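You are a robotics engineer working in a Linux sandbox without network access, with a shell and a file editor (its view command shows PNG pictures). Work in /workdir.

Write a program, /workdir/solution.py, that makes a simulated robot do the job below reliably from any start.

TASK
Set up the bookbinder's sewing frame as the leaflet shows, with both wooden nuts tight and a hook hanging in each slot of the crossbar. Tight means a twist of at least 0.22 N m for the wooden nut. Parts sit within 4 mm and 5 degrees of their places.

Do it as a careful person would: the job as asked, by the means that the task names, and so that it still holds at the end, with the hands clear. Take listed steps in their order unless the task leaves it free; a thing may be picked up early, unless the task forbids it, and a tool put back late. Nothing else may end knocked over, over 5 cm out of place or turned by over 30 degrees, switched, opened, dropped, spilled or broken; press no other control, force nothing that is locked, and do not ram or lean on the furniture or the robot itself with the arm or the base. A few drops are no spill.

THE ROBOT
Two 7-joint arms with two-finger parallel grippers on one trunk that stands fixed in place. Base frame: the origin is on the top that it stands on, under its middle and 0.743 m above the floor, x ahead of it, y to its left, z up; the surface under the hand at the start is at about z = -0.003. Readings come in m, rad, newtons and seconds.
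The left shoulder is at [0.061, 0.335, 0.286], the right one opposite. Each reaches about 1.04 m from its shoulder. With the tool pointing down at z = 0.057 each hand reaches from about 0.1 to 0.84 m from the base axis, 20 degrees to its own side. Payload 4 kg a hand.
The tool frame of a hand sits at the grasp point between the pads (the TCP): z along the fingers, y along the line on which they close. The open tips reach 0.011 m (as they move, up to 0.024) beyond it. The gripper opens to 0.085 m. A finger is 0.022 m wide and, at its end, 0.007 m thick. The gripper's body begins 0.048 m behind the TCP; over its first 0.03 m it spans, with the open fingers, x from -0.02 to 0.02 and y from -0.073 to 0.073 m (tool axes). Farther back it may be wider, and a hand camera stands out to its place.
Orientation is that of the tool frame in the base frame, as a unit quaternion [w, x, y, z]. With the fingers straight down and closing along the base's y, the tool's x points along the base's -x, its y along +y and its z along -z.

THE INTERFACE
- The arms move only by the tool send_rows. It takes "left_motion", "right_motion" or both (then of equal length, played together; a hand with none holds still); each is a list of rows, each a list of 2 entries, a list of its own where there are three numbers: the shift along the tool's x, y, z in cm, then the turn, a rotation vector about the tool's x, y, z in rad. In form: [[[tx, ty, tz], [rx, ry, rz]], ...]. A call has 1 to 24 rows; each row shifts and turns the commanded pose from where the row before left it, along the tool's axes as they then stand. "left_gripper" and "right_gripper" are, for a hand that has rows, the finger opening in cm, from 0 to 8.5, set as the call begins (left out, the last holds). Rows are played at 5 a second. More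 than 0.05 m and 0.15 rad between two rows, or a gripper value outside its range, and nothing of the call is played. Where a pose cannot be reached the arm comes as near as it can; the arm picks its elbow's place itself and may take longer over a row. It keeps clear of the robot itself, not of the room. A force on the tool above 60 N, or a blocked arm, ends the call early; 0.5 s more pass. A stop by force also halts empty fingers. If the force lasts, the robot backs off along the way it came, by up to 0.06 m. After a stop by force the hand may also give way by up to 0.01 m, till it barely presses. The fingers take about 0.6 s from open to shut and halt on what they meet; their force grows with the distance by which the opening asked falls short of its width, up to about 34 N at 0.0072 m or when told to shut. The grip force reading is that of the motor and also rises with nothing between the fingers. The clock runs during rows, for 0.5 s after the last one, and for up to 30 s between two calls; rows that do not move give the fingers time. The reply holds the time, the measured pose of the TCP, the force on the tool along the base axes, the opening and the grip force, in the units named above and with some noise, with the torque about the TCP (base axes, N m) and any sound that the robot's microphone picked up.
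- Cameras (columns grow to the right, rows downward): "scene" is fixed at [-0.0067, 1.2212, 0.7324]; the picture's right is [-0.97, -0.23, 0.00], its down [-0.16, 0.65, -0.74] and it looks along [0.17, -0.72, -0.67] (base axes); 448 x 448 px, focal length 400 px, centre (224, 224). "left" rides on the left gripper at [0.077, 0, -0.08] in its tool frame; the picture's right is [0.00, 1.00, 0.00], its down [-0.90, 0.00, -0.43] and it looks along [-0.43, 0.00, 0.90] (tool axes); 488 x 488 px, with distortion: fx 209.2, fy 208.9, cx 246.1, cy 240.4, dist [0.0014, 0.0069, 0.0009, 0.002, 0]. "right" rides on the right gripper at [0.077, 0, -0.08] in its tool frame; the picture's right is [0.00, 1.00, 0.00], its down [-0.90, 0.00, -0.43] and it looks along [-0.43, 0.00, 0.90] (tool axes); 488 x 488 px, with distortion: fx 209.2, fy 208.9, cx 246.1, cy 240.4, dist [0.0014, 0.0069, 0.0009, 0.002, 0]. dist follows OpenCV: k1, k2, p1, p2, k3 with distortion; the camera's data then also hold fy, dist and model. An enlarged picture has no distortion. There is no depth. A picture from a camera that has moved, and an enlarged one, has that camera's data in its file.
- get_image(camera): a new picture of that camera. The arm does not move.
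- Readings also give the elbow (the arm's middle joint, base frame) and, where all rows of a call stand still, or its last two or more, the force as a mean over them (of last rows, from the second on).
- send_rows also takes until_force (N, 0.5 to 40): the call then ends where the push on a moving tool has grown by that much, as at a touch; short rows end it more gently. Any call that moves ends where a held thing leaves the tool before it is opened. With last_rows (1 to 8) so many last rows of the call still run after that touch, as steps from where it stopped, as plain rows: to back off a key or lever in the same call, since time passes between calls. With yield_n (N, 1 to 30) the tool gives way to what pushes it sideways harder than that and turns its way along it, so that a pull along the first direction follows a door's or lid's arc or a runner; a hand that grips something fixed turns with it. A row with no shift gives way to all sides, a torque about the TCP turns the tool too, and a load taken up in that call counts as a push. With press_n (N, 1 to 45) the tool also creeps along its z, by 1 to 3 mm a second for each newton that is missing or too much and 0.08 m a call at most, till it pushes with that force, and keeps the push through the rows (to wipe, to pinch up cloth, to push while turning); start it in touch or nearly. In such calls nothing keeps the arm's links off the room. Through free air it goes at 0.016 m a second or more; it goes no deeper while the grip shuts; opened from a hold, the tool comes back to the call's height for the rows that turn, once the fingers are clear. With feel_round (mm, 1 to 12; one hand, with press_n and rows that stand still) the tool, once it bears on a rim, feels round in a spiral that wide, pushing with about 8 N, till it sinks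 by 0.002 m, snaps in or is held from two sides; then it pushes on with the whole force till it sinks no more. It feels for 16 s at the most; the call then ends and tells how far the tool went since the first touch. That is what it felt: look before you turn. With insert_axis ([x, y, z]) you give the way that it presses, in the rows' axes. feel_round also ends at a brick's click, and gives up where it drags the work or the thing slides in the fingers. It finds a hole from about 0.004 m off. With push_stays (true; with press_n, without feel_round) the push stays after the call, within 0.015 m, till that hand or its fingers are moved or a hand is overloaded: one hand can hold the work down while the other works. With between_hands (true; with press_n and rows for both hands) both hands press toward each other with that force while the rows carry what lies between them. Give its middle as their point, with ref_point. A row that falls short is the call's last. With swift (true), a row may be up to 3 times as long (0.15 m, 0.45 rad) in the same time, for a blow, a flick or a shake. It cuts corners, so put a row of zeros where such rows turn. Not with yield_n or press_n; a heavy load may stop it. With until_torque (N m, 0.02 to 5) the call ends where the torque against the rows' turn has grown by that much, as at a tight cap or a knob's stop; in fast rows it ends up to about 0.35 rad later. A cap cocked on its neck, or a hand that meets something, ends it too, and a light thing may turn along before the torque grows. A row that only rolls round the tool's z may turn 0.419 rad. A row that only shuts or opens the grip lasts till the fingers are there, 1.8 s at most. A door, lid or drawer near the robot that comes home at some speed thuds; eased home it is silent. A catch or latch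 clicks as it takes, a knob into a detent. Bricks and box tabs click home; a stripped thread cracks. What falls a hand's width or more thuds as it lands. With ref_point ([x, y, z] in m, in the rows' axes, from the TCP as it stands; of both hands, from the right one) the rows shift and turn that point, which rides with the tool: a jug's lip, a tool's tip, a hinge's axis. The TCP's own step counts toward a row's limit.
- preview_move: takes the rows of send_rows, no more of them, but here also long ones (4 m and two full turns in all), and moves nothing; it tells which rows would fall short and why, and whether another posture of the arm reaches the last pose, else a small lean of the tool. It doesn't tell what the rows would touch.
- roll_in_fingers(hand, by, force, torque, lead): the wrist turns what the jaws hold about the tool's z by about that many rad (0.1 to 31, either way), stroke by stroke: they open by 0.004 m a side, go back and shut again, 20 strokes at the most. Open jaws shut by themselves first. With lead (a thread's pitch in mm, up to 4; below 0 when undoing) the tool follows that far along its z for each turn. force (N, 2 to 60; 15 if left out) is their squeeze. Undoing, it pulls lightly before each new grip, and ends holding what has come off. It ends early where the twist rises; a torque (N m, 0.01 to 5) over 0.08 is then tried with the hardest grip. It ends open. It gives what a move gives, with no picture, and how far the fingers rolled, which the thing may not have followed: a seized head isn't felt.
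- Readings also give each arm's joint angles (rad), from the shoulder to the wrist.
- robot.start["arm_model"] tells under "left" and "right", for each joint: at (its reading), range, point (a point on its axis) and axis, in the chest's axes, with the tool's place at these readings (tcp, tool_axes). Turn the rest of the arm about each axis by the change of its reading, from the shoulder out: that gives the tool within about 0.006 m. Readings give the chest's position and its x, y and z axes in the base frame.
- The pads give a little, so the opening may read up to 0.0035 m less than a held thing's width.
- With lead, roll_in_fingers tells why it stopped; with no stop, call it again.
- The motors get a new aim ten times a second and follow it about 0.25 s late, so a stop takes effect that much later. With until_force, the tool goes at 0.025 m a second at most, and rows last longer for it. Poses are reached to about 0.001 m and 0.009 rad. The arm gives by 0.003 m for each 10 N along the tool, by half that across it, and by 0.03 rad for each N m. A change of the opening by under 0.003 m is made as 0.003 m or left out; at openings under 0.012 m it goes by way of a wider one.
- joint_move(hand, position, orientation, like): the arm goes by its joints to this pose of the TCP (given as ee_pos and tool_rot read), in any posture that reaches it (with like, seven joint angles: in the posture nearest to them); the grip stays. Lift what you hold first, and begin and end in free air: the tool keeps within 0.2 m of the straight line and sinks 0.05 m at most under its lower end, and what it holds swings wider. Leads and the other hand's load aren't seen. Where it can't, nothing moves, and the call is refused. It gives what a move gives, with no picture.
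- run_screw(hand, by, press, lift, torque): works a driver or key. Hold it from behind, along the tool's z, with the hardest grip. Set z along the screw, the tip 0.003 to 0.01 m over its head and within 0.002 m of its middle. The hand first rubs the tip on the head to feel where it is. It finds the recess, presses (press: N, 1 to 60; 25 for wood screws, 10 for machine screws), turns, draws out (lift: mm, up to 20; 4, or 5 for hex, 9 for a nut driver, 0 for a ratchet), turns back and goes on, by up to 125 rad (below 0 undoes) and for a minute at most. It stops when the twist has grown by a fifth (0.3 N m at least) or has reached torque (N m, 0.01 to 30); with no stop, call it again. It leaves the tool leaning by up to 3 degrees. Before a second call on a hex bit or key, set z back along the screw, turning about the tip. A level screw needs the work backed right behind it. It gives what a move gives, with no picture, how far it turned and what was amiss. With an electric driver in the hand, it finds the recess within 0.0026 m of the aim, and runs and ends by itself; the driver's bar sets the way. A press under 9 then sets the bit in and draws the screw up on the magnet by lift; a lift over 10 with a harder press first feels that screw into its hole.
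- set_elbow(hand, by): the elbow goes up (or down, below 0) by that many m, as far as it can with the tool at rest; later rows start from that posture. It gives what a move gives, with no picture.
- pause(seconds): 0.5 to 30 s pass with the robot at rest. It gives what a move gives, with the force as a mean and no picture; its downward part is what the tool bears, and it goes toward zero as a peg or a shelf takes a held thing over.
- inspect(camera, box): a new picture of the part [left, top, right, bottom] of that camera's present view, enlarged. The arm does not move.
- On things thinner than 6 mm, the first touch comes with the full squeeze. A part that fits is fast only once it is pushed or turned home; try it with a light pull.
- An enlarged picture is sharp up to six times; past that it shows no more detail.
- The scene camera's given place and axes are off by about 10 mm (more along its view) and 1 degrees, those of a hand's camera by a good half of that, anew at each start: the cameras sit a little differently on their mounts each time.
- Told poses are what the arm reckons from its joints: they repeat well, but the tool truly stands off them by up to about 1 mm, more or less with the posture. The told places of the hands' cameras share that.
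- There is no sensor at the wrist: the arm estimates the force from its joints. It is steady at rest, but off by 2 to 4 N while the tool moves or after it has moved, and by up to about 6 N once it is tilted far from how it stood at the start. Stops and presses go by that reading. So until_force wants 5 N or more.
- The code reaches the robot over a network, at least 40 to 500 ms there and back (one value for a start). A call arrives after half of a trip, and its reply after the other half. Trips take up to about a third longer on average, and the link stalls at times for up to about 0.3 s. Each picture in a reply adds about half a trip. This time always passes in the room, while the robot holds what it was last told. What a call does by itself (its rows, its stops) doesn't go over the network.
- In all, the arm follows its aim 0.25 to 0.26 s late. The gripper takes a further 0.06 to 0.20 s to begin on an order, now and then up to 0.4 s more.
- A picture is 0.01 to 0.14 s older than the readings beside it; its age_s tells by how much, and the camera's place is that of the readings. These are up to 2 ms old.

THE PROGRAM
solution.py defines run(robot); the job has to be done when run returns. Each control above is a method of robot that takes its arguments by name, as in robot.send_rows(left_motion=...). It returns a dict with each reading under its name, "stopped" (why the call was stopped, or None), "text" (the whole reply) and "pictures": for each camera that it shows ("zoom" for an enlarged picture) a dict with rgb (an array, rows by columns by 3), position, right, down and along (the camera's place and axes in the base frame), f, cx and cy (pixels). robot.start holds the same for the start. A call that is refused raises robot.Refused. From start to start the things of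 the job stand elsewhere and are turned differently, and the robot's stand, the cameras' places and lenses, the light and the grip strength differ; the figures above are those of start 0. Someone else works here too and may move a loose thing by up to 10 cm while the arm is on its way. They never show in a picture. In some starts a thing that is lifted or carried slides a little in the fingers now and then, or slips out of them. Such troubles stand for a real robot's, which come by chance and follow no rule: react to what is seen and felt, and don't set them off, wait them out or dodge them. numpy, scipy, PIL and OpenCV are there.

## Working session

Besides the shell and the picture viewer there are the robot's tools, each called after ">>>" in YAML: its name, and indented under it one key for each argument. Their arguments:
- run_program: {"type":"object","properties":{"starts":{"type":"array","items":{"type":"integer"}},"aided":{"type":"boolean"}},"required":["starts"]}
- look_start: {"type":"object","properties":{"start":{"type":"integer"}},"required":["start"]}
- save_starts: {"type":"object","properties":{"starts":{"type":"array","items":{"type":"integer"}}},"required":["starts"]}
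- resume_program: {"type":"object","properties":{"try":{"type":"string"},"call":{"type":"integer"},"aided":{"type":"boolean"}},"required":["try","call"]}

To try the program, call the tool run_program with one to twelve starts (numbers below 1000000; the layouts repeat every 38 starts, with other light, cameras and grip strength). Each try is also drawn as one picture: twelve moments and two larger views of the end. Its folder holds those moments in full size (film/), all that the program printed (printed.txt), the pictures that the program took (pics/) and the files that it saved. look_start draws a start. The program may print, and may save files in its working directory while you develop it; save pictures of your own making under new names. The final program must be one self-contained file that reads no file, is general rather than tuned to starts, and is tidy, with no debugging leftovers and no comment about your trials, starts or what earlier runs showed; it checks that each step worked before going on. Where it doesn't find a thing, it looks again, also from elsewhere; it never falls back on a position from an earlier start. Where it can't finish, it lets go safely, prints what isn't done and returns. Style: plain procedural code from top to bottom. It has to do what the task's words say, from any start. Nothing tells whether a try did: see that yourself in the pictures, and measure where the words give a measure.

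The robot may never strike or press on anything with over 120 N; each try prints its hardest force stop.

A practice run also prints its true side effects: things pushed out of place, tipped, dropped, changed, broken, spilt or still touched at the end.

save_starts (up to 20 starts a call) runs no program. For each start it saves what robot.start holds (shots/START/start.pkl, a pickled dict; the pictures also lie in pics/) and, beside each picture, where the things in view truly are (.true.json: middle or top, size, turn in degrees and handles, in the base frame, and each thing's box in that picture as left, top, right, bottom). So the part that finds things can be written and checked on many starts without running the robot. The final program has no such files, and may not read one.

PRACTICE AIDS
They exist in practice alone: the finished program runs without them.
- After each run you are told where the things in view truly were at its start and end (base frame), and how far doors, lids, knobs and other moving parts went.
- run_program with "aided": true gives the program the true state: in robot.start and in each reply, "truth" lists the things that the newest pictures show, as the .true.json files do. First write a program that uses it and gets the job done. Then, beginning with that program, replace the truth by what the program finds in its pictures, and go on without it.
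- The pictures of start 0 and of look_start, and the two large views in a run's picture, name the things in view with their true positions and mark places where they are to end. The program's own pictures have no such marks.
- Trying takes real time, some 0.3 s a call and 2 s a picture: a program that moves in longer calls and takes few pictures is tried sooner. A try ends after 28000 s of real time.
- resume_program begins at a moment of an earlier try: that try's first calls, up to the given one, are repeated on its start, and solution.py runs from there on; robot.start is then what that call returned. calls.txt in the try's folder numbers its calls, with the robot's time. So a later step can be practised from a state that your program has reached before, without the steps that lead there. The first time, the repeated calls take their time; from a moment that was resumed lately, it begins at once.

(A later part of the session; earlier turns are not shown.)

```bash
cd /workdir; cat src/b_see.py src/c_parts.py
```

```text
# ---------------------------------------------------------------- pictures

def new_picture(hand, data):
    told = shift(*data["position"])
    told[:3, :3] = Rotation.from_matrix(np.column_stack([data["right"], data["down"], data["along"]])).as_matrix()
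    rgb = np.asarray(data["rgb"], np.uint8)
    picture = SimpleNamespace(
        hand=hand, told=told, pose=told @ job.mount[hand], rgb=rgb, size=len(rgb),
        focal=np.array([data["f"], data.get("fy", data["f"])]), centre=np.array([data["cx"], data["cy"]]) - 0.5,
        distortion=data.get("dist", [0] * 5), tool=tool_now(hand), aim=job.aim[hand], opening=opening_now(hand))
    mask_fingers(picture)
    return picture


def sight_lines(picture, step=1):
    """Unit vectors in the camera's frame through the middles of squares of step by step pixels."""
    pixels = np.indices((picture.size // step,) * 2).T * step + (step - 1) / 2
    return unit(np.dstack([(pixels - picture.centre) / picture.focal, np.ones(pixels.shape[:2])]))


def clear_of(picture, balls, margin):
    """Marks the pixels that look past these balls (x, y, z, radius)."""
    centres = apply(inv(picture.pose), balls[:, :3])
    clear = (centres**2).sum(1) - (sight_lines(picture, 4) @ centres.T) ** 2 > (balls[:, 3] + margin) ** 2
    return np.pad(cv2.resize(np.uint8(clear.all(-1)), (picture.size,) * 2)[3:-3, 3:-3], 3)


def mask_fingers(picture):
    """Marks the pixels that look past the whole hand, and those that look past its palm."""
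    balls = moved(picture.tool, finger_balls(picture.opening))
    picture.free, picture.past_palm = clear_of(picture, balls, 0.002), clear_of(picture, balls[-1:], 0.002)


def snap(hand):
    return new_picture(hand, job.robot.get_image(camera=hand)["pictures"][hand])


def look(hand, balls):
    """A picture and an enlargement of each of these balls (x, y, z, radius), taken once the arm has settled."""
    job.reading = job.robot.pause(seconds=0.5)
    pictures = [snap(hand)]
    for ball in np.array(balls):
        wide = pictures[0]
        half = np.clip(wide.focal[0] * ball[3] / max(apply(inv(wide.pose), ball[None, :3])[0, 2], 0.02), wide.size / 12, wide.size / 3)
        middle = np.clip(project(wide, ball[:3]), half, wide.size - half)
        reply = job.robot.inspect(camera=hand, box=np.r_[middle - half, middle + half].round().astype(int).tolist())
        pictures.append(new_picture(hand, reply["pictures"]["zoom"]))
    return pictures


def project(picture, points):
    local = (points - picture.pose[:3, 3]) @ picture.pose[:3, :3]
    x, y = np.moveaxis(local[..., :2] / np.maximum(local[..., 2:], 1e-3), -1, 0)
    k1, k2, p1, p2, k3 = picture.distortion
    r = np.minimum(x * x + y * y, 4)
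    gain = 1 + r * (k1 + r * (k2 + r * k3))
    bent = np.stack([x * gain + 2 * p1 * x * y + p2 * (r + 2 * x * x), y * gain + 2 * p2 * x * y + p1 * (r + 2 * y * y)], -1)
    return np.clip(bent * picture.focal + picture.centre, -9999, 9999).astype(np.float32)


def sample(image, pixels):
    """The image's values at pixels, of any shape; zero outside it."""
    flat = pixels.reshape(-1, 2)
    padded = np.pad(flat, ((0, 512 - len(flat) % 512), (0, 0))).reshape(-1, 512, 2)
    values = cv2.remap(image, padded, None, cv2.INTER_LINEAR).reshape(-1, *image.shape[2:])
    return values[:len(flat)].reshape(pixels.shape[:-1] + image.shape[2:])


def log_colours(picture, pixels=None):
    """The logarithm of the colours, which makes contrasts alike in light and shade."""
    return np.log((picture.rgb if pixels is None else sample(picture.rgb, pixels)) + np.float32(12))


def plane(xs, ys, z):
    return np.stack(np.broadcast_arrays(xs[:, None], ys, z), -1)


def texture(picture, points):
    """The fine detail that the picture shows at a 2-D array of points, and where it shows them."""
    pixels = project(picture, points)
    grey = cv2.remap(log_colours(picture).mean(2), pixels, None, cv2.INTER_LINEAR, borderMode=cv2.BORDER_REPLICATE)
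    grey = cv2.GaussianBlur(grey, (0, 0), 0.7)
    free = cv2.erode(sample(picture.free, pixels), np.ones((7, 7)))
    return np.clip(128 + 350 * (grey - cv2.GaussianBlur(grey, (0, 0), 5)), 0, 255).astype(np.uint8), free


def calibrate(hand, pictures):
    """Finds how the camera sits on the hand: rays to the same feature from two pictures have to meet."""
    middle, span = np.mean([picture.told[:2, 3] for picture in pictures], 0), np.arange(-0.7, 0.7, 0.002)
    sift = cv2.SIFT_create(1200, contrastThreshold=0.02, enable_precise_upscale=True)
    features = []
    for picture in pictures:
        keys, looks = sift.detectAndCompute(*texture(picture, plane(middle[0] + span, middle[1] + span, 0.0)))
        if len(keys) > 10:
            spots = np.array([[*(middle + span[0] + 0.002 * np.array(key.pt[::-1])), 0] for key in keys])
            features.append((picture.told, spots, unit(apply(inv(picture.pose), spots)), looks))
    pairs = []
    for i, (pose_a, spots_a, rays_a, looks_a) in enumerate(features):
        for pose_b, spots_b, rays_b, looks_b in features[:i]:
            if norm(pose_a[:3, 3] - pose_b[:3, 3]) > 0.03:
                pairs += [(pose_a, pose_b, rays_a[best.queryIdx], rays_b[best.trainIdx])
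                          for best, second in cv2.BFMatcher().knnMatch(looks_a, looks_b, k=2)
                          if best.distance < 0.75 * second.distance
                          and norm(spots_a[best.queryIdx] - spots_b[best.trainIdx]) < 0.08]
    if len(pairs) < 60:
        raise Trouble(f"the {hand} camera sees too little to be calibrated")
    poses_a, poses_b, rays_a, rays_b = map(np.array, zip(*pairs))

    def misses(step, tolerance):
        a, b = poses_a @ motion(step), poses_b @ motion(step)
        base = unit(b[:, :3, 3] - a[:, :3, 3])
        ray_a, ray_b = np.einsum("nij,nj->ni", a[:, :3, :3], rays_a), np.einsum("nij,nj->ni", b[:, :3, :3], rays_b)
        spread = np.hypot(norm(np.cross(base, ray_a), axis=1), norm(np.cross(base, ray_b), axis=1))
        return np.r_[(np.cross(ray_a, ray_b) * base).sum(1) / spread / tolerance, step / 0.02]

    step = np.zeros(6)
    for tolerance in (0.005, 0.001):
        step = least_squares(misses, step, args=(tolerance,), loss="cauchy", x_scale=0.01).x
    job.mount[hand] = motion(step)
    for picture in pictures:
        picture.pose = picture.told @ job.mount[hand]
        mask_fingers(picture)


# ---------------------------------------------------------------- the map of the table

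def stereo(first, second, focal=200, half=300):
    """The points that two pictures agree on."""
    base = second.pose[:3, 3] - first.pose[:3, 3]
    across = unit(base)
    down = unit(across * across[2] - [0, 0, 1])
    span = np.arange(-half, half) / focal
    rays = down + span[:, None, None] * np.cross(down, across) + span[:, None] * across
    (left, left_free), (right, right_free) = (texture(p, p.pose[:3, 3] + rays) for p in (first, second))
    most = 16 * int(focal * norm(base) / 0.15 / 16 + 1)
    matcher = cv2.StereoSGBM_create(0, most, 7, P1=400, P2=2500, disp12MaxDiff=1, uniquenessRatio=15,
                                    speckleWindowSize=150, speckleRange=1)
    disparity = matcher.compute(*(np.pad(np.where(free, image, 128), ((0, 0), (most, 0)), constant_values=128)
                                  for image, free in ((left, left_free), (right, right_free))))[:, most:] / 16
    rows, columns = np.indices(disparity.shape)
    partners = np.dstack([columns - disparity, rows]).astype(np.float32)
    a, b = left - np.float32(128), sample(right, partners) - np.float32(128)
    likeness = cv2.blur(a * b, (9, 9)) / np.sqrt(cv2.blur(a * a, (9, 9)) * cv2.blur(b * b, (9, 9)) + 1)
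    good = (disparity > 3) & (left_free > 0) & (sample(right_free, partners) > 0) & (likeness > 0.6)
    return first.pose[:3, 3] + rays[good] * (focal * norm(base) / disparity[good, None])


def add_to_map(picture):
    """Pairs a picture with its nearest forerunners and notes the voxels that they show."""
    apart = [norm(picture.pose[:2, 3] - other.pose[:2, 3]) for other in job.pictures]
    arms = np.vstack([arm_balls(hand, joints_now(hand), WIDE_OPEN, load_balls(hand)) for hand in SIDE] + [TRUNK_BALLS])
    depth = np.full((picture.size // 4,) * 2, 9, np.float32)
    for k in [k for k in np.argsort(apart) if 0.06 < apart[k] < 0.24][:3]:
        points = stereo(picture, job.pictures[k])
        column, row = (project(picture, points) / 4).astype(int).T
        np.minimum.at(depth, (row, column), norm(points - picture.pose[:3, 3], axis=1))
        voxels = np.unique(np.round(points / VOXEL).astype(np.int16), axis=0)
        on_robot = (norm(voxels[:, None] * VOXEL - arms[:, :3], axis=-1) < arms[:, 3] + 0.035).any(1)
        job.votes.append(voxels[~on_robot])
    picture.depth = cv2.erode(depth % 9, np.ones((2, 2)))
    job.pictures.append(picture)


def rebuild_map():
    """A voxel counts if two pairs saw it and few pictures saw through it; the room ends where the table does."""
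    voxels, votes = np.unique(np.vstack(job.votes), axis=0, return_counts=True)
    points, votes = voxels[votes > 1] * VOXEL, votes[votes > 1]
    seen_through = sum(sample(picture.depth, project(picture, points) / 4 - 0.5)
                       > norm(points - picture.pose[:3, 3], axis=1) + 0.04 for picture in job.pictures)
    points = points[seen_through < votes / 2]
    points = points[cKDTree(points).query(points, 8)[0][:, -1] < 0.025]
    on_part = cKDTree(np.vstack(job.erased)).query(points)[0] < 0.036
    rails = [apply(hook.pose, RAIL * job.scale) for hook in parts_of("hook") if stands(hook.pose) and not hook.seat]
    points = np.vstack([points[~on_part | (points[:, 2] < job.table + 0.012)], *rails])
    height = points[:, 2] - job.table
    job.cloud = points
    level = np.median(height[cKDTree(points[:, :2]).query(points[:, :2], 25)[1]], 1)
    job.obstacles = cKDTree(points[(height > 0.045) | (np.minimum(height, level) > 0.018)])
    job.ground = cKDTree(points[(np.abs(height) < 0.016) & (level < 0.018), :2])
    job.room = ConvexHull(np.vstack([job.known_free, job.ground.data])).equations


def first_look(hand):
    """Rolls and tilts the hand above where it starts, which calibrates its camera and begins the map."""
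    azimuth, radius = polar(hand, job.aim[hand])
    radius, way = min(radius, 0.48), np.sign(-joints_now(hand)[6])
    views = [(0, roll * way, 0) for roll in (2.4, 1.2, 0, -1.2, -2.4)]
    views += [(-0.09, -2.1 * way, -0.45), (-0.06, -1.57 * way, -0.3), (-0.1, -1.0 * way, 0.45), (-0.12, -1.57 * way, 0)]
    pictures = []
    for nearer, roll, tilt in views:
        swing(hand, posture(hand, station(hand, azimuth, radius + nearer, SURVEY_HEIGHT, roll, tilt)))
        pictures.append(snap(hand))
    calibrate(hand, pictures)
    for picture in pictures:
        add_to_map(picture)
    rebuild_map()


def sweep(hand, spot, reach):
    """Takes pictures from high above every free stretch of the table within reach of spot.

    Later sweeps go to the places of the first, so that the pictures can be compared; after two in vain, elsewhere.
    """
    sideways = np.copysign(1.57 - 0.6 * ((job.in_vain + 1) // 3 % 3), -joints_now(hand)[6])
    poses = np.array([station(hand, azimuth, radius, SURVEY_HEIGHT, roll, tilt)
                      for radius, roll, tilt in ((0.3, sideways, 0), (0.44, sideways, 0), (0.6, 0, 0.45))
                      for azimuth in np.arange(-0.9, 1.7, 0.07 / radius)])
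    if job.first_pictures and job.in_vain % 3 < 2:
        poses = np.array([old.aim for old in job.first_pictures if old.hand == hand])
    while len(poses):
        eyes = (poses @ CAMERA)[:, :2, 3]
        fresh = cKDTree([(9, 9)] + [picture.pose[:2, 3] for picture in job.pictures]).query(eyes)[0] > 0.12
        wanted = fresh & (job.ground.query(eyes)[0] < 0.12) & (norm(eyes - spot, axis=1) < reach)
        wanted &= crowding(hand, posture(hand, poses), WIDE_OPEN, 0.09, both_arms=False) < 0.3
        if not wanted.any():
            break
        k = np.where(wanted, norm(posture(hand, poses) - joints_now(hand), axis=1), np.inf).argmin()
        park(OTHER[hand])
        if find_way(hand, poses[k]):
            travel(hand, poses[k])
            add_to_map(snap(hand))
            rebuild_map()
        poses = np.delete(poses, k, 0)


def survey(spot=(0, 0), reach=9.0):
    """Maps the table within reach of spot anew; the first time, the cameras are calibrated too."""
    if job.first_pictures:
        job.votes, job.pictures = [np.round(job.cloud / VOXEL).astype(np.int16)] * 4, []
        job.erased = [np.zeros((0, 3))] + [part_balls(part)[:, :3] for part in job.parts]
    else:
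        for hand in SIDE:
            slide(hand, shift(z=SURVEY_HEIGHT - job.aim[hand][2, 3]) @ job.aim[hand], 0.04)
        for hand in SIDE:
            first_look(hand)
    for hand in sorted(SIDE, key=lambda hand: norm(job.aim[hand][:2, 3] - spot)) if job.first_pictures else SIDE:
        sweep(hand, spot, reach)
    job.in_vain, job.first_pictures = job.in_vain + 1, job.first_pictures or job.pictures


def begin(robot):
    job.robot, job.reading = robot, robot.start
    job.aim = {hand: tool_now(hand) for hand in SIDE}
    job.mount = {hand: np.eye(4) for hand in SIDE}
    job.held = {hand: None for hand in SIDE}
    job.parts, job.pictures, job.votes, job.erased = [], [], [], [np.zeros((0, 3))]
    job.table, job.scale, job.in_vain, job.random = 0.0, 1.0, 0, np.random.default_rng(0)
    job.bed, job.bed_missed, job.doubts, job.lost_at = None, False, [], None
    job.parked = {hand: False for hand in SIDE}
    job.dead_ends = {hand: [] for hand in SIDE}
    job.first_pictures, job.first_places = [], np.zeros((0, 4))
    around = turn("z", np.arange(8) * np.pi / 4)[:, :2, 0]
    job.known_free = np.vstack([job.aim[hand][:2, 3] + 0.15 * around for hand in SIDE]
                               + [SHOULDER[hand][:2] + [-0.15, 0] + 0.3 * around for hand in SIDE])


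# ---------------------------------------------------------------- the parts' shapes, at their nominal size

def line(start, end, radius=0.0):
    """Edge points (position, direction, radius); with a radius, the edge is one flank of a rod."""
    start, way = np.array(start, float), np.subtract(end, start)
    count = int(np.clip(norm(way) / 0.003, 3, 8) + norm(way) / 0.02)
    spots = start + way * np.linspace(0.12, 0.88, count)[:, None]
    return np.c_[spots, np.tile([*unit(way), radius], (count, 1))]


def rod(radius, bottom, top):
    return np.vstack([line((0, 0, bottom), (0, 0, top), side * radius) for side in (1, -1)])


def ring(radius, z, x=0.0, count=24):
    axes = turn("z", np.arange(count) * 2 * np.pi / count)
    return np.c_[radius * axes[:, :3, 0] + [x, 0, z], axes[:, :3, 1], np.zeros(count)]


def oblong(half_x, half_y, z, x=0.0, y=0.0):
    corners = [(x + i * half_x, y + j * half_y, z) for i, j in ((1, 1), (-1, 1), (-1, -1), (1, -1))]
    return np.vstack([line(corners[k - 1], corners[k]) for k in range(4)])


POST_X, SLOT_X = (-0.135, 0.135), (-0.063, 0.0, 0.063)
PITCH = 0.002
BED_HEIGHT, TENON, SHOULDER_HEIGHT, UPRIGHT_HEIGHT, BAR_HEIGHT, STAND_HEIGHT = 0.034, 0.026, 0.177, 0.213, 0.02, 0.075

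# Origins: the middle of the bed's slot, on its top; the underside of a hook's knob; else the middle of the underside.
EDGES = {
    "bed": np.vstack([oblong(0.1695, 0.0945, -0.0015, y=-0.049), oblong(0.104, 0.0037, -0.001)]
                     + [oblong(0.0102, 0.0102, -0.0012, x) for x in POST_X]),
    "upright": np.vstack([rod(0.012, 0.04, 0.164), rod(0.007, 0.178, 0.2), ring(0.017, TENON), ring(0.017, 0.034),
                          ring(0.016, 0.17), ring(0.016, SHOULDER_HEIGHT), ring(0.007, SHOULDER_HEIGHT, count=12),
                          ring(0.004, UPRIGHT_HEIGHT, count=12)]),
    "tenon": np.vstack([oblong(0.0101, 0.0101, 0.001)]
                       + [line((x, y, 0), (x, y, 0.02)) for x, y in grid([-0.0101, 0.0101], [-0.0101, 0.0101])]),
    "crossbar": np.vstack([oblong(0.16, 0.0169, BAR_HEIGHT - 0.0015)] + [ring(0.0076, BAR_HEIGHT, x) for x in POST_X]
                          + [oblong(0.0118, 0.0028, BAR_HEIGHT - 0.0012, x) for x in SLOT_X]),
    "chamfers": np.vstack([oblong(0.0132, 0.0042, BAR_HEIGHT, x) for x in SLOT_X]),
    "nut": np.vstack([ring(0.0072, 0), ring(0.0198, 0.0008), rod(0.0198, 0, 0.018), ring(0.0198, 0.0172),
                      ring(0.018, 0.0185), ring(0.0156, 0.0222)]),
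    "hook": np.vstack([ring(0.009, 0), ring(0.008, 0.015), rod(0.0095, 0, 0.014)]),
    "rail": np.vstack([line((-0.035, y, -0.0005), (0.035, y, -0.0005)) for y in (-0.0158, 0.0158)]),
    "shank": rod(0.0016, -0.031, 0),
}
# The middle line of a hook's wire, from the shank round the bow, which opens toward -x.
WIRE = np.vstack([[0, 0, -0.02], [0, 0, -0.0308], 0.0077 * turn("y", np.linspace(-0.5, 3.7, 12))[:, :3, 0] + [0, 0, -0.0441]])
WIRE_THICKNESS = 0.0032
RAIL = grid(np.linspace(-0.03, 0.03, 7), [-0.01, 0, 0.01], [-0.008])  # the stand's rail under a hook
# Solid pieces on a part's z axis: bottom, top, half length, half width (0 for a round piece).
SOLIDS = {
    "bed": [],
    "upright": [(0.001, TENON, 0.0101, 0.0101), (TENON, 0.034, 0.017, 0), (0.034, 0.17, 0.012, 0),
                (0.17, SHOULDER_HEIGHT, 0.016, 0), (SHOULDER_HEIGHT, 0.21, 0.007, 0), (0.21, UPRIGHT_HEIGHT, 0.004, 0)],
    "crossbar": [(0, BAR_HEIGHT - 0.0015, 0.16, 0.017)],
    "nut": [(0, 0.0175, 0.0198, 0), (0.0175, 0.0222, 0.0156, 0)],
    "hook": [(0, 0.0135, 0.009, 0), (0.0135, 0.015, 0.008, 0)],
}
BALLS = {
    "bed": np.zeros((0, 4)),
    "upright": np.array([[0, 0, z, 0.016] for z in np.linspace(0.016, 0.176, 9)] + [[0, 0, 0.204, 0.009]]),
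    "crossbar": np.array([[x, 0, 0.005, 0.018] for x in np.linspace(-0.145, 0.145, 15)]),
    "nut": np.array([[0, 0, 0.01, 0.02]]),
    "hook": np.array([[0, 0, z, 0.011] for z in (0.007, -0.018, -0.042)]),
}
MIDDLE = {"upright": 0.106, "crossbar": 0.01, "nut": 0.011, "hook": 0.007}  # of a part's bulk, on its z axis
RADIUS = {"upright": 0.0165, "nut": 0.0198, "hook": 0.0095}


def sized(pose):
    """A pose that is given at the nominal size, at the size of this kit."""
    return pose * [1, 1, 1, 0] + shift(*np.moveaxis(pose[..., :3, 3] * job.scale, -1, 0)) * [0, 0, 0, 1]


def stands(pose):
    return pose[..., 2, 2] > 0.7


def lies(pose):
    return abs(pose[2, 2]) <= 0.7


def new_part(kind, pose):
    return SimpleNamespace(kind=kind, pose=pose, in_hand=None, width=None, seat=None, done=False, fallen=False, tried=[], setbacks=0)


def middle_of(part):
    return (part.pose @ shift(z=MIDDLE[part.kind] * job.scale))[:3, 3]


def part_balls(part):
    return moved(part.pose, BALLS[part.kind] * job.scale)


def hides(kind, pose, eye, points, slack):
    """Which of points a part, grown by slack, hides from eye."""
    start = apply(inv(pose), points) / job.scale
    way = apply(inv(pose), eye[None]) / job.scale - start + 1e-9
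    hidden = np.zeros(len(points), bool)
    for bottom, top, length, width in SOLIDS[kind]:
        box = np.array([[-length, -(width or length), bottom], [length, width or length, top]]) + [[-slack], [slack]]
        shares = (box[:, None] - start) / way
        enter, leave = np.maximum(shares.min(0).max(-1), 0), np.minimum(shares.max(0).min(-1), 1)
        nearest = np.clip(-(start * way)[:, :2].sum(1) / (way[:, :2] ** 2).sum(1), enter, leave)
        hidden |= (enter < leave) & ((width > 0) | (norm((start + way * nearest[:, None])[:, :2], axis=1) < length + slack))
    return hidden


# ---------------------------------------------------------------- measuring a part

OFFSETS = np.linspace(-2, 2, 65)
SLOPE = cv2.getGaussianKernel(13, 2)[:, 0] * np.arange(-6, 7) / 0.8
FAINT = 0.01  # the squared step in log colour at which an edge counts half
STIFFNESS = 0.02
STARTS = 100


def outline(picture, pose, edges):
    """Where edges lie as seen from a picture: points, their directions, the ways across them and a pixel's size."""
    centres = apply(pose, edges[:, :3] * job.scale)
    along = edges[:, 3:6] @ np.swapaxes(pose[..., :3, :3], -1, -2)
    sight = centres - picture.pose[:3, 3]
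    across = unit(np.cross(along, sight))
    pixel = np.abs(sight @ picture.pose[:3, 2])[..., None] / picture.focal[0]
    return centres + across * edges[:, 6:] * job.scale, along, across, pixel


def in_sight(picture, part, points):
    pixels, in_gap = project(picture, points), np.abs(apply(inv(picture.tool), points)[:, 1]) < picture.opening / 2
    free = np.where(in_gap, sample(picture.past_palm, pixels), sample(picture.free, pixels)) > 0
    for other in job.parts:
        if other is not part:
            pose = picture.tool @ other.in_hand if other is job.held[picture.hand] else other.pose
            free &= ~hides(other.kind, pose, picture.pose[:3, 3], points, 0.001)
    return free & ~hides(part.kind, part.pose, picture.pose[:3, 3], points, -0.0003)


def edge_profiles(part, pictures, edges, reach, axes):
    """The contrast along a line across each edge point, and how far each way of moving the part moves the point on it."""
    strengths, rates = [np.zeros((0, len(OFFSETS)))], [np.zeros((0, 8))]
    for picture in pictures:
        seen = in_sight(picture, part, outline(picture, part.pose, edges)[0])
        points, along, across, pixel = outline(picture, part.pose, edges[seen])
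        width = np.maximum(reach, 2.5 * pixel)
        patch = (points[:, None, None] + (across * width)[:, None, None] * OFFSETS[:, None, None]
                 + (along * np.maximum(pixel, 0.0003))[:, None, None] * np.arange(-2, 3)[:, None])
        profiles = log_colours(picture, project(picture, patch)).mean(2)
        strengths.append((correlate1d(profiles, SLOPE, axis=1, mode="nearest") ** 2).sum(-1))
        arms = points - part.pose[:3, 3]
        rates.append(np.c_[across @ axes[:3, :3], np.cross(points - axes[:3, 3], across) @ axes[:3, :3],
                           np.cross(arms, across) @ part.pose[:3, 2], (arms * across).sum(1)] / width)
    return np.vstack(strengths), np.vstack(rates)


def fit(part, pictures, leeway, reaches, names, axes=None):
    """Moves a part until its edges lie on those in the pictures; returns the share of them that is there.

    leeway holds how far it may be off: three shifts and three turns along axes (by default the base frame's, set
    at the part), a turn about its own axis, and its size. The edges with these names are sought within each of
    reaches in turn.
    """
    axes = shift(*part.pose[:3, 3]) if axes is None else axes
    edges, random, travelled = np.vstack([EDGES[name] for name in names]), np.random.default_rng(0), np.zeros(8)
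    for reach in reaches:
        strength, rate = edge_profiles(part, pictures, edges, reach, axes)
        if len(rate) < 12:
            return 0.0
        rate, stiffness = rate * leeway, STIFFNESS * len(rate)
        crests = strength / (strength + FAINT) * (strength == maximum_filter1d(strength, 3))
        steps = random.normal(size=(STARTS, 8)) * np.linspace(0, 1.5 * reach / reaches[0], STARTS)[:, None]
        for blur in np.geomspace(0.35, 0.12, 8):
            bell = np.exp(-0.5 * ((OFFSETS[:, None] - OFFSETS) / blur) ** 2)
            cells = np.arange(len(rate)), np.clip(np.round(16 * steps @ rate.T + 32), 0, 64).astype(int)
            weights, pulls = (crests @ bell)[cells], (crests * OFFSETS @ bell)[cells]
            normal = np.tensordot(weights, rate[:, :, None] * rate[:, None], 1) + np.eye(8) * stiffness * blur**2
            steps = np.linalg.solve(normal, (pulls @ rate - travelled * stiffness * blur**2)[..., None])[..., 0]
        step = steps[(weights.sum(1) - stiffness / 2 * ((travelled + steps) ** 2).sum(1)).argmax()]
        travelled += step
        part.pose = axes @ motion(step * leeway) @ inv(axes) @ part.pose @ turn("z", step[6] * leeway[6])
        job.scale *= 1 + step[7] * leeway[7]
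    near = np.abs(OFFSETS - (rate @ step)[:, None]) < 0.3
    return float(((strength * near).max(1) > 0.4 * (strength.max(1) + 0.002)).mean())
```

```bash
cd /workdir; cat src/d_find.py
```

```text
# ---------------------------------------------------------------- finding a part

def overhead(points):
    """Log colours relative to the table at a level 2-D array of points, blended from the pictures above them."""
    ground = np.c_[job.ground.data, np.full(job.ground.n, job.table)]
    total, weights = np.zeros(points.shape), 1e-9
    for picture in job.pictures:
        pixels = project(picture, ground[norm(ground[:, :2] - picture.pose[:2, 3], axis=1) < 0.45])
        table = log_colours(picture, pixels)[sample(picture.free, pixels) > 0]
        if len(table):
            pixels = project(picture, points)
            weight = (sample(picture.free, pixels) * unit(picture.pose[:3, 3] - points)[..., 2] ** 12)[..., None]
            total, weights = total + (log_colours(picture, pixels) - np.median(table, 0)) * weight, weights + weight
    return (total / weights).astype(np.float32)


def new_chart(height):
    """The table from above: its colours at this height, how high things rise, and where it is bare."""
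    corner = job.ground.mins
    points = plane(*(np.arange(low, high, CELL) for low, high in zip(corner, job.ground.maxes)), job.table + height)
    colours, relief = overhead(points), np.full(points.shape[:2], -1, np.float32)
    cells = np.clip((job.cloud[:, :2] - corner) / CELL, 0, np.array(relief.shape) - 1).astype(int)
    np.maximum.at(relief, tuple(cells.T), job.cloud[:, 2] - job.table)
    bare = ((job.ground.query(points[..., :2], distance_upper_bound=0.012)[0] < 1)
            & (np.ptp(cv2.blur(colours, (5, 5)), axis=-1) < 0.2) & (np.abs(colours[..., 1]) < 0.5))
    return SimpleNamespace(corner=corner, colours=colours, relief=cv2.dilate(relief, np.ones((13, 13))), bare=np.float32(bare))


def look_up(chart, image, spots, places):
    """What an image of the chart shows at places that are given relative to level poses."""
    points = apply(spots, np.pad(places * job.scale, ((0, 0), (0, 1))))[..., :2]
    return sample(image, np.float32((points - chart.corner) / CELL)[..., ::-1])


def circle(radius, count):
    return radius * turn("z", np.arange(count) * 2 * np.pi / count)[:, :2, 0]


# Weights of red, green and blue; places seen from above that are dark in that mix; places that are light.
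MARKS = {
    "bed": ([0.4, 0.4, 0.2], grid([-0.135, -0.085, -0.04, 0, 0.04, 0.085, 0.135], [0]),
            np.vstack([grid([-0.135, -0.08, 0, 0.08, 0.135], [-0.02, 0.02]), grid([-0.156, -0.115, 0.115, 0.156], [0])])),
    "crossbar": ([0.4, 0.4, 0.2], grid(POST_X + SLOT_X, [0]),
                 np.vstack([grid(SLOT_X, [-0.01, 0.01]), grid([-0.1, -0.032, 0.032, 0.1], [0])])),
    "nut": ([-0.6, 1.4, 0], np.vstack([[0, 0], circle(0.013, 8)]), circle(0.031, 16)),
    "hook": ([-0.5, -0.5, 1], np.vstack([[0, 0], circle(0.005, 4)]), circle(0.018, 10)),
}
BESIDE = grid([-0.035, 0, 0.035], [-0.035, 0.035])


def marked_spots(chart, kind):
    """Level poses on the table, scored by how well the part's dark and light marks show there."""
    mix, dark, light = MARKS[kind]
    image = chart.colours @ np.float32(mix)
    smooth = cv2.GaussianBlur(image, (0, 0), 5 if kind == "nut" else 2.5)
    pits = np.argwhere((smooth == cv2.erode(smooth, np.ones((5, 5)))) & (smooth < cv2.blur(image, (31, 31)) - 0.06))
    seeds = shift(*(chart.corner + CELL * (pits[:, None] + grid([-1, 0, 1], [-1, 0, 1])).reshape(-1, 2)).T, job.table)
    variants = turns(1 if kind in ("nut", "hook") else 520) @ shift(-dark[0, 0] * job.scale)
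    scores = [np.sort(look_up(chart, image, seeds @ variant, light), 1)[:, len(light) // 8]
              - look_up(chart, image, seeds @ variant, dark).max(1) for variant in variants]
    return seeds @ variants[np.argmax(scores, 0)], np.max(scores, 0)


def places_as_high(chart, low, high):
    cells = 2 * np.argwhere((chart.relief[::2, ::2] > low) & (chart.relief[::2, ::2] < high))
    return shift(*(chart.corner + CELL * cells).T, job.table)


def standing_spots(chart, kind):
    """Level poses on the table, scored for a standing upright: clear edges on both flanks of a plain body."""
    spots = places_as_high(chart, 0.03, 0.4)
    edges = np.array([[0, 0, z, 0, 0, 1, 0] for z in np.linspace(0.05, 0.155, 6)])
    total, count = np.zeros(len(spots)), np.zeros(len(spots))
    for picture in job.pictures:
        seen = (sample(picture.free, project(picture, apply(spots, edges[[0, -1], :3]))) > 0).all(1)
        centres, _, across, pixel = outline(picture, spots[seen], edges)
        offsets = 0.012 * job.scale * np.array([-1, -1, -0.3, 0.3, 1, 1]) + pixel * [-1.3, 1.3, 0, 0, -1.3, 1.3]
        colours = log_colours(picture, project(picture, centres[:, :, None] + across[:, :, None] * offsets[..., None]))
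        left, right = (np.sort(norm(colours[:, :, k] - colours[:, :, k + 1], axis=-1), 1)[:, 1:4].mean(1) for k in (0, 4))
        mottle = norm(np.diff(colours[:, :, 2:4].mean(2), 2, axis=1), axis=-1).mean(1)
        total[seen] += np.sqrt(np.minimum(left, 0.3) * np.minimum(right, 0.3)) - 0.5 * mottle
        count += seen
    return spots, 3 * total / (count + 2)


def lying_spots(chart, kind):
    """Level poses on the table, scored for a lying upright: one hue along its body, and others all round it."""
    spots, variants, scores = places_as_high(chart, 0.018, 0.075), turns(72), []
    hues = cv2.GaussianBlur(chart.colours - 0.85 * chart.colours.mean(-1, keepdims=True), (0, 0), 1)
    body = grid([-0.055, -0.03, 0, 0.03, 0.055, 0.092], [0])
    around = np.vstack([grid([-0.045, 0, 0.045], [-0.019, 0.019]), grid([0.1], [-0.014, 0.014]), grid([-0.115, 0.128], [0])])
    for variant in variants:
        own, others = (look_up(chart, hues, spots @ variant, places) for places in (body, around))
        hue = own.mean(1, keepdims=True)
        scores.append(np.sort(norm(others - hue, axis=-1), 1)[:, :3].mean(1) - 1.5 * norm(own - hue, axis=-1).mean(1))
    return spots @ variants[np.argmax(scores, 0)], 3 * np.max(scores, 0)


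def turns(count, span=2 * np.pi):
    return turn("z", np.arange(count) * span / count)


def new_rest(search, pose, top, tries=turns(1), edges=()):
    """A way to rest: how to search, the pose over a spot, the height, what the spot leaves open, more edges."""
    return SimpleNamespace(search=search, pose=pose, top=top, tries=tries, edges=edges)


LYING = turn("y", np.pi / 2)
RESTS = {
    "bed": [new_rest(marked_spots, shift(z=BED_HEIGHT), BED_HEIGHT, turns(2))],
    "crossbar": [new_rest(marked_spots, shift(), BAR_HEIGHT)],
    "upright": [new_rest(standing_spots, shift(), UPRIGHT_HEIGHT),
                new_rest(lying_spots, shift(-0.1, 0, RADIUS["upright"]) @ LYING, 0.02,
                         np.vstack([turns(2) @ shift(x) for x in (-0.016, -0.004, 0.008)]))],
    "nut": [new_rest(marked_spots, shift(), 0.022)],
    "hook": [new_rest(marked_spots, shift(z=STAND_HEIGHT), STAND_HEIGHT + 0.013, turns(8, np.pi), ["rail"]),
             new_rest(marked_spots, shift(-MIDDLE["hook"], 0, RADIUS["hook"]) @ LYING, 0.012, turns(16), ["shank"])],
}
COUNT = {"crossbar": 1, "upright": 2, "nut": 2, "hook": 3}
SPINE = {"crossbar": grid(np.linspace(-0.145, 0.145, 15), [0], [0]), "upright": grid([0], [0], np.linspace(-0.09, 0.094, 10))}


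def peaks(poses, scores, count):
    chosen = []
    while len(chosen) < count and scores.max(initial=0) > 0:
        chosen.append((poses[scores.argmax()], scores.max()))
        scores = np.where(norm(poses[:, :2, 3] - chosen[-1][0][:2, 3], axis=1) < 0.025, 0, scores)
    return chosen


def best_fit(part, poses, *how):
    """Fits a part from each of these poses, keeps the best fit and returns its support."""
    results = []
    for part.pose in poses:
        results.append((fit(part, *how), part.pose))
    support, part.pose = max(results, key=lambda result: result[0])
    return support


def views_of(pose):
    """The map's nearest pictures that show this place."""
    pictures = [p for p in job.pictures if sample(p.free, project(p, pose[None, :3, 3]))[0]]
    return sorted(pictures, key=lambda picture: norm(picture.pose[:2, 3] - pose[:2, 3]))[:8]


def candidates(kind, count, rests):
    """What may be parts of this kind in the map's pictures, with a merit for each; best first."""
    found = []
    for rest in rests:
        chart = new_chart(rest.top * job.scale if rest.top < 0.1 else 0)
        spots, scores = rest.search(chart, kind)
        rise = look_up(chart, chart.relief, spots, np.zeros((1, 2)))[:, 0]
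        likely = 1 + (np.abs(rise - rest.top * job.scale) < 0.025 + 0.12 * rest.top)
        if kind in ("nut", "upright"):
            likely = likely * (0.25 + 0.75 * look_up(chart, chart.bare, spots, BESIDE).mean(1))
        for spot, score in peaks(spots, scores * likely / 2, count):
            part = new_part(kind, spot @ sized(rest.pose))
            support = best_fit(part, spot @ sized(rest.tries @ rest.pose), views_of(part.pose),
                               [0.005, 0.005, 0.002, 0, 0, 0.1, 0, 0], (0.01, 0.006, 0.003), (kind, *rest.edges))
            found.append((support + min(score, 0.4), part))
    return sorted(found, key=lambda entry: -entry[0])


def change_in(picture, old):
    """How much each pixel differs from an old picture taken at the same place, from 0 to 1; known parts don't count."""
    bare = np.float32(np.dstack([clear_of(old, job.first_places, 0.012)] * 3))
    around = cv2.GaussianBlur(log_colours(old) * bare, (0, 0), 8) / (cv2.GaussianBlur(bare, (0, 0), 8) + 1e-9)
    background = np.where(bare, log_colours(old), around)
    points = apply(picture.pose, 0.5 * sight_lines(picture))
    pixels = np.float32(np.indices(picture.free.shape).T) + project(old, points) - project(picture, points)
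    difference = cv2.GaussianBlur(log_colours(picture) - sample(background, pixels), (0, 0), 1)
    change = norm(difference - 0.7 * difference.mean(-1, keepdims=True) - 0.3 * np.median(difference), axis=-1)
    known = np.vstack([TRUNK_BALLS, *map(part_balls, job.parts)])
    weight = (0.6 + 0.4 * bare[..., 0]) * picture.free * sample(old.free, pixels) * clear_of(picture, known, 0.008)
    return weight * change / (change + 0.3)


def floor_under(points):
    """The height of the bed or else the table under each point."""
    on_bed = np.abs(apply(inv(job.bed.pose), points)[..., :2] / job.scale + [0, 0.049]) < [0.17, 0.095]
    return np.where(on_bed.all(-1), job.bed.pose[2, 3], job.table)


def changed_places(kind, count):
    """The poses of a part that best account for what has changed since the first map, each with a score."""
    centres, radius = SPINE.get(kind, np.zeros((1, 3))) * job.scale, BALLS[kind][0, 3] * job.scale
    random, changes = np.random.default_rng(0), []
    for picture in job.pictures:
        for old in job.first_pictures:
            if old is not picture and norm(old.pose - picture.pose) < 0.04:
                near, far = (cv2.GaussianBlur(change_in(picture, old), (0, 0), gain * radius) for gain in (200, 600))
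                changes.append((picture, np.sqrt(np.maximum(near - 0.7 * far, 0)) * picture.free))

    def change_at(points):
        pixels = [project(picture, points) for picture, _ in changes]
        return (sum(sample(change, at) for (_, change), at in zip(changes, pixels))
                / sum((sample(picture.free, at) for (picture, _), at in zip(changes, pixels)), 1.0))

    def poses_at(states):
        x, y, z, yaw, tilt = states.T
        poses = shift(x, y) @ turn("z", yaw) @ turn("y", tilt * (kind in SPINE))
        places = apply(poses, centres)
        return shift(z=(floor_under(places) - places[..., 2]).max(1) + 0.8 * radius + np.abs(z)) @ poses

    if len(changes) < 2:
        return []
    seeds = grid(*(np.arange(low, high, 0.008) for low, high in zip(job.ground.mins, job.ground.maxes)), [0, 0.03, 0.06])
    scores = change_at(seeds + np.outer(floor_under(seeds) + 0.01, [0, 0, 1]))
    states = np.c_[seeds[np.argsort(-scores)[:2000]], random.uniform(0, 2 * np.pi, 2000), random.choice([0, np.pi / 2], 2000)]
    scores = np.full(len(states), -1.0)
    for spread in np.geomspace(1, 0.1, 60):
        trials = states + spread * random.normal(size=states.shape) * (random.random(states.shape) < 0.4) * [0.02, 0.02, 0.02, 0.5, 0.2]
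        tried = change_at(apply(poses_at(trials), centres)).mean(1) - np.abs(trials[:, 2])
        states, scores = np.where((tried > scores)[:, None], trials, states), np.maximum(tried, scores)
    return [(pose @ shift(z=-MIDDLE[kind] * job.scale), score) for pose, score in peaks(poses_at(states), scores, count)]


def relocate(base, pose):
    """Gives a part a new pose; what is built on it goes along."""
    for part in job.parts:
        if part.seat and part.seat.base is base:
            relocate(part, pose @ inv(base.pose) @ part.pose)
    base.pose = pose


def find_bed():
    """Finds the bed, and with it the size of the kit and the height of the table."""
    found = []
    for size in (0.93, 0.975, 1.025, 1.07):
        job.scale = size
        for _, bed in candidates("bed", 2, RESTS["bed"]):
            job.scale = size
            support = fit(bed, views_of(bed.pose), [0.005, 0.005, 0.005, 0, 0, 0.03, 0, 0.03], (0.008, 0.004, 0.003), ["bed"])
            found.append((support, job.scale, bed))
    support, job.scale, bed = max(found, key=lambda entry: entry[0], default=(0, 1.0, None))
    if support < 0.8:
        raise Trouble("the bed is not to be seen")
    job.bed, job.table = job.bed or bed, bed.pose[2, 3] - BED_HEIGHT * job.scale
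    relocate(job.bed, bed.pose)
    rebuild_map()


def parts_of(kind):
    return [part for part in job.parts if part.kind == kind]


def is_wanted(part):
    """Tells whether a part of this kind is missing and nothing known is in this one's place."""
    known = cKDTree(np.vstack([TRUNK_BALLS, *map(part_balls, job.parts)])[:, :3])
    return len(parts_of(part.kind)) < COUNT[part.kind] and np.quantile(known.query(part_balls(part)[:, :3])[0], 0.15) > 0.018


def add_part(part):
    """From now on the part is an obstacle by its own shape, no longer by the map."""
    part.fallen = not stands(part.pose)
    job.parts.append(part)
    job.erased.append(part_balls(part)[:, :3])
    if job.pictures is job.first_pictures:
        job.first_places = np.vstack([job.first_places, part_balls(part)])
    rebuild_map()


def take_stock():
    """Notes the parts that plainly show in the first map."""
    for kind, count in COUNT.items():
        for merit, part in candidates(kind, count + 5, RESTS[kind][:1]):
            if merit > 0.75 and is_wanted(part):
                add_part(part)


def tumbles(kind, pose):
    """The poses in which a part may have come to rest about here."""
    middle = shift(z=MIDDLE[kind] * job.scale)
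    if kind == "crossbar":
        x, y, yaw = grid(np.linspace(-0.03, 0.03, 5), [-0.012, 0, 0.012], [-0.06, 0.06]).T
        return pose @ shift(x, y) @ turn("z", yaw)
    if kind == "upright":
        ends, slides = grid([0] if stands(pose) else [0, np.pi], np.linspace(-0.024, 0.024, 5)).T
        return pose @ middle @ turn("y", ends) @ shift(z=slides) @ inv(middle)
    attitudes = [turns(count) @ turn("y", tilt) for tilt, count in ((0, 1), (0.8, 12), (1.5, 20), (2.3, 8), (np.pi, 1))]
    return shift(*(pose @ middle)[:3, 3]) @ np.vstack(attitudes) @ inv(middle)


def unlikeliness(part):
    """Counts against a suspect that its place was looked at before, or is far from where a part was lost."""
    away = 0 if job.lost_at is None else max(norm(middle_of(part)[:2] - job.lost_at) - 0.2, 0)
    return 0.5 * away + 0.3 * sum(norm(part.pose[:3, 3] - spot) < 0.02 for spot in job.doubts)


def suspects(kind):
    """What may be a missing part, each with the poses that it may have; likeliest first."""
    changes = changed_places(kind, 4)
    found = [(0.4 + 2 * score, new_part(kind, pose), tumbles(kind, pose)) for pose, score in changes]
    for merit, part in candidates(kind, 12, RESTS[kind]):
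        merit += max([score for pose, score in changes if norm((pose - part.pose)[:3, 3]) < 0.03], default=0)
        found.append((merit, part, part.pose[None] if stands(part.pose) and kind != "nut" else tumbles(kind, part.pose)))
    return [entry[1:] for entry in sorted(found, key=lambda entry: unlikeliness(entry[1]) - entry[0])]
```

```bash
cd /workdir; cat src/e_plan.py
```

```text
# ---------------------------------------------------------------- planning a move

WIDTH = {"crossbar": 0.034, "nut": 0.04, "hook": 0.02}
ENTRY = {"upright": TENON, "crossbar": UPRIGHT_HEIGHT - SHOULDER_HEIGHT, "nut": 0.0155, "hook": 0.052}
PROUD = {"upright": 0.0, "crossbar": 0.0, "nut": 0.0115, "hook": 0.005}  # how far over its seat a part may be let go
SYMMETRY = {"upright": 4, "crossbar": 2, "nut": 32, "hook": 1}
HELD_AT = {"upright": (0.135, 0.1, 0.06), "nut": (0.016,), "hook": (0.012,)}  # where on its axis a lying part is gripped
# The best tilt of the hand at a seat, and the greatest at which its camera sees the part go in.
TILTS = {"upright": (-0.45, -0.1), "crossbar": (0.0, 0.8), "nut": (0.0, 0.93), "hook": (0.0, 0.2)}
KNOB_FLATS = (np.arange(16) + 0.5) * np.pi / 8
TURN_STEP = np.pi / 24


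def tilt_of(tools):
    return np.arctan2(tools[..., 2, 0], -tools[..., 2, 2])


def grip_width(kind, pose):
    return job.scale * WIDTH.get(kind, 0.014 if stands(pose) else 0.024)


def tool_over(place, width, yaw, tilt):
    """The tool pose that holds something of this width with the finger tips just clear of the place under it."""
    height = 0.003 + PAD * np.cos(tilt) + 0.011 * np.abs(np.sin(tilt))
    return shift(*place.T) @ shift(z=height) @ downward(yaw, tilt) @ shift(z=PAD - tip_length(width))


def holds_on(kind, pose):
    """Where a part can be gripped: places on its x and z axes, how far the tips may go below that, and their yaw."""
    if kind == "crossbar":
        return grid([0, -0.03, 0.03, -0.06, 0.06], [0], [0], [0, np.pi])
    if lies(pose):
        by_the_faces = grid([0], [MIDDLE[kind]], [0], [] if kind == "upright" else [-np.pi / 2, np.pi / 2])
        return np.vstack([grid([0], HELD_AT[kind], [RADIUS[kind]], [0, np.pi]), by_the_faces])
    lowest = SHOULDER_HEIGHT if kind == "upright" else 0 if stands(pose) else 2 * MIDDLE[kind]
    return grid([0], [lowest], [0], KNOB_FLATS if kind == "hook" else np.arange(16) * np.pi / 8)


def grasps(kind, pose):
    """Tool poses that take a part as it rests, and a cost for each."""
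    x, z, below, yaws, tilts = np.array([[*hold, tilt] for hold in holds_on(kind, pose) for tilt in np.arange(-6, 7) * 0.15]).T
    places = apply(pose, np.c_[x, 0 * x, z] * job.scale) - np.outer(below * job.scale, [0, 0, 1])
    tools = tool_over(places, grip_width(kind, pose), heading(pose[:3, 2 * lies(pose)]) + yaws, tilts)
    costs = 30 * np.hypot(x, z - z[0])
    if lies(pose):
        costs += 2 * np.sin(yaws) ** 2
    elif kind == "hook":  # its bow shows best at an angle
        costs += 4 * np.cos(yaws) ** 8 + np.sin(yaws) ** 8
    room = cKDTree(apply(pose, BALLS[kind][:, :3] * job.scale)).query(apply(tools, HAND_BALLS[:, :3]))[0] - HAND_BALLS[:, 3]
    return tools, np.where(room.min(1) > 0.015, costs, np.inf)


def drawn_back(tools, kind, pose, by=HOVER):
    """Grasps drawn back from a part: straight up from a standing upright or a hanging hook, else along the fingers."""
    return shift(z=by) @ tools if kind in ("upright", "hook") and stands(pose) else tools @ shift(z=-by)


def reach_cost(hand, hovers, tools, width, part):
    """What it costs to go from hovers to these tool poses with the fingers open."""
    joints = posture(hand, np.stack([hovers, tools]))
    cost = crowding(hand, joints, width + SPARE, 0.04, skip=[part], both_arms=False).sum(0)
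    return np.where(np.abs(joints[0] - joints[1]).max(-1) < 1.0, cost, np.inf)


def place_cost(hand, tools, width, part, seat):
    cost, tilts = np.full(tools.shape[:-2], np.inf), tilt_of(tools)
    best, most = TILTS[part.kind] if stands(seat.pose) else (0.0, 0.93)
    fair = (tilts > -0.93) & (tilts < most) & (np.abs(tools[..., 2, 1]) < 0.11)
    hovers = shift(z=HOVER + seat.entry) @ tools[fair]
    cost[fair] = reach_cost(hand, hovers, tools[fair], width, part) + 3 * np.abs(tilts[fair] - best)
    return cost


def plan_move(part, pose, seat):
    """The cheapest way to take a part from pose to a seat: its cost, the hand and the grasp."""
    picks, costs = grasps(part.kind, pose)
    width, options = grip_width(part.kind, pose), []
    for tried in part.tried:
        costs = costs + 2 * np.exp(-norm(picks - tried, axis=(1, 2)) ** 2)
    for hand in SIDE:
        hovers = drawn_back(picks, part.kind, pose)
        effort = 0.1 * np.minimum(norm(posture(hand, hovers) - joints_now(hand), axis=-1), 3)
        total = costs + effort + reach_cost(hand, hovers, picks, width, part)
        fair = np.isfinite(total)
        holds = inv(pose) @ picks[fair]
        total[fair] += place_cost(hand, goals_of(seat)[:, None] @ holds, width, part, seat).min(0)
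        if part.kind == "hook" and stands(pose):  # which way its bow opens shows only once it is lifted
            total[fair] += np.minimum(place_cost(hand, goals_of(seat)[0] @ turn("z", np.pi) @ holds, width, part, seat), 50)
        options.append((total.min(), hand, picks[total.argmin()]))
    return min(options, key=lambda option: option[0])


def goals_of(seat):
    """The poses in which a part fills this seat."""
    return (np.eye(4) if seat.base is None else seat.base.pose) @ seat.pose @ turns(seat.symmetry)


def new_seat(kind, base, pose):
    """A place for a part, relative to the part that it is built on; without one, a spare place on the table."""
    if base is None:
        return SimpleNamespace(kind=kind, base=None, pose=pose, symmetry=32 if lies(pose) else 1, entry=0.01, proud=0.01)
    return SimpleNamespace(kind=kind, base=base, pose=pose, symmetry=SYMMETRY[kind], entry=ENTRY[kind] * job.scale,
                           proud=PROUD[kind] * job.scale)


def seat_for(part, seat):
    """A fallen hook is gripped from the side; it is hung either way round, and turned afterwards."""
    return SimpleNamespace(**{**vars(seat), "symmetry": 2}) if part.kind == "hook" and part.fallen else seat


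def plan_for(part, seat):
    """The cost of taking a part to a seat, from where it rests or as it is held."""
    if hand_with(part):
        return place_cost(hand_with(part), goals_of(seat) @ inv(part.in_hand), part.width, part, seat).min()
    return plan_move(part, part.pose, seat)[0]


def spare_seats(part):
    """Free places on the table where the part can be set down."""
    random, rests = job.random, [shift()] * (part.kind != "hook")
    if part.kind != "crossbar":
        rests.append(sized(shift(-MIDDLE[part.kind], 0, RADIUS[part.kind]) @ LYING @ turn("z", np.pi / 2)))
    spots = shift(*random.choice(job.ground.data, 3000).T, job.table) @ turn("z", random.uniform(0, 2 * np.pi, 3000))
    poses = spots @ random.choice(rests, 3000)
    centres = apply(poses, BALLS[part.kind][:, :3] * job.scale)[..., :2]
    things = np.vstack([TRUNK_BALLS] + [part_balls(other) for other in job.parts if other is not part])
    free = ((cKDTree(np.vstack([things[:, :2], job.obstacles.data[:, :2]])).query(centres)[0].min(1) > 0.06)
            & (job.ground.query(centres[:, :, None] + circle(0.05, 6))[0].max((1, 2)) < 0.015))
    return [new_seat(part.kind, None, pose) for pose in poses[free][:120]]


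def spare_seat(part, seat):
    """A place on the table where the part can be set down to be gripped in a way that reaches the seat."""
    spares = spare_seats(part)
    costs = [plan_for(part, spare) + plan_move(part, spare.pose, seat)[0] + 4 * norm((spare.pose - part.pose)[:2, 3])
             for spare in spares]
    if np.isinf(min(costs, default=np.inf)):
        raise Trouble(f"no grasp takes the {part.kind} to its place")
    return spares[np.argmin(costs)]


def plan_turning(part):
    """The hand and the tool poses, TURN_STEP apart, of a long and free clockwise stroke from flat to flat of a part."""
    width, options = grip_width(part.kind, part.pose), []
    place = np.r_[part.pose[:2, 3], goals_of(part.seat)[0, 2, 3]]
    yaws = heading(part.pose[:3, 0]) + KNOB_FLATS[0] - TURN_STEP * np.arange(92)
    for hand in SIDE:
        for tilt in np.arange(-4, 5) * 0.15:
            tools = tool_over(place, width, yaws, tilt + 0 * yaws)
            jumps = np.abs(np.diff(posture(hand, tools), axis=0)).max(-1) > 0.4
            costs = np.where(jumps, np.inf, reach_cost(hand, shift(z=HOVER) @ tools[:-1], tools[:-1], width, part))
            for count in (40, 31, 25, 16, 7):
                worst = np.lib.stride_tricks.sliding_window_view(costs, count)[::3].max(1)
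                options.append((worst.min() + 10 * abs(tilt) + 60 / count, hand, tools[3 * worst.argmin():][:count]))
    cost, hand, stroke = min(options, key=lambda option: option[0])
    if np.isinf(cost):
        raise Trouble(f"no hand can turn the {part.kind}")
    return hand, stroke
```

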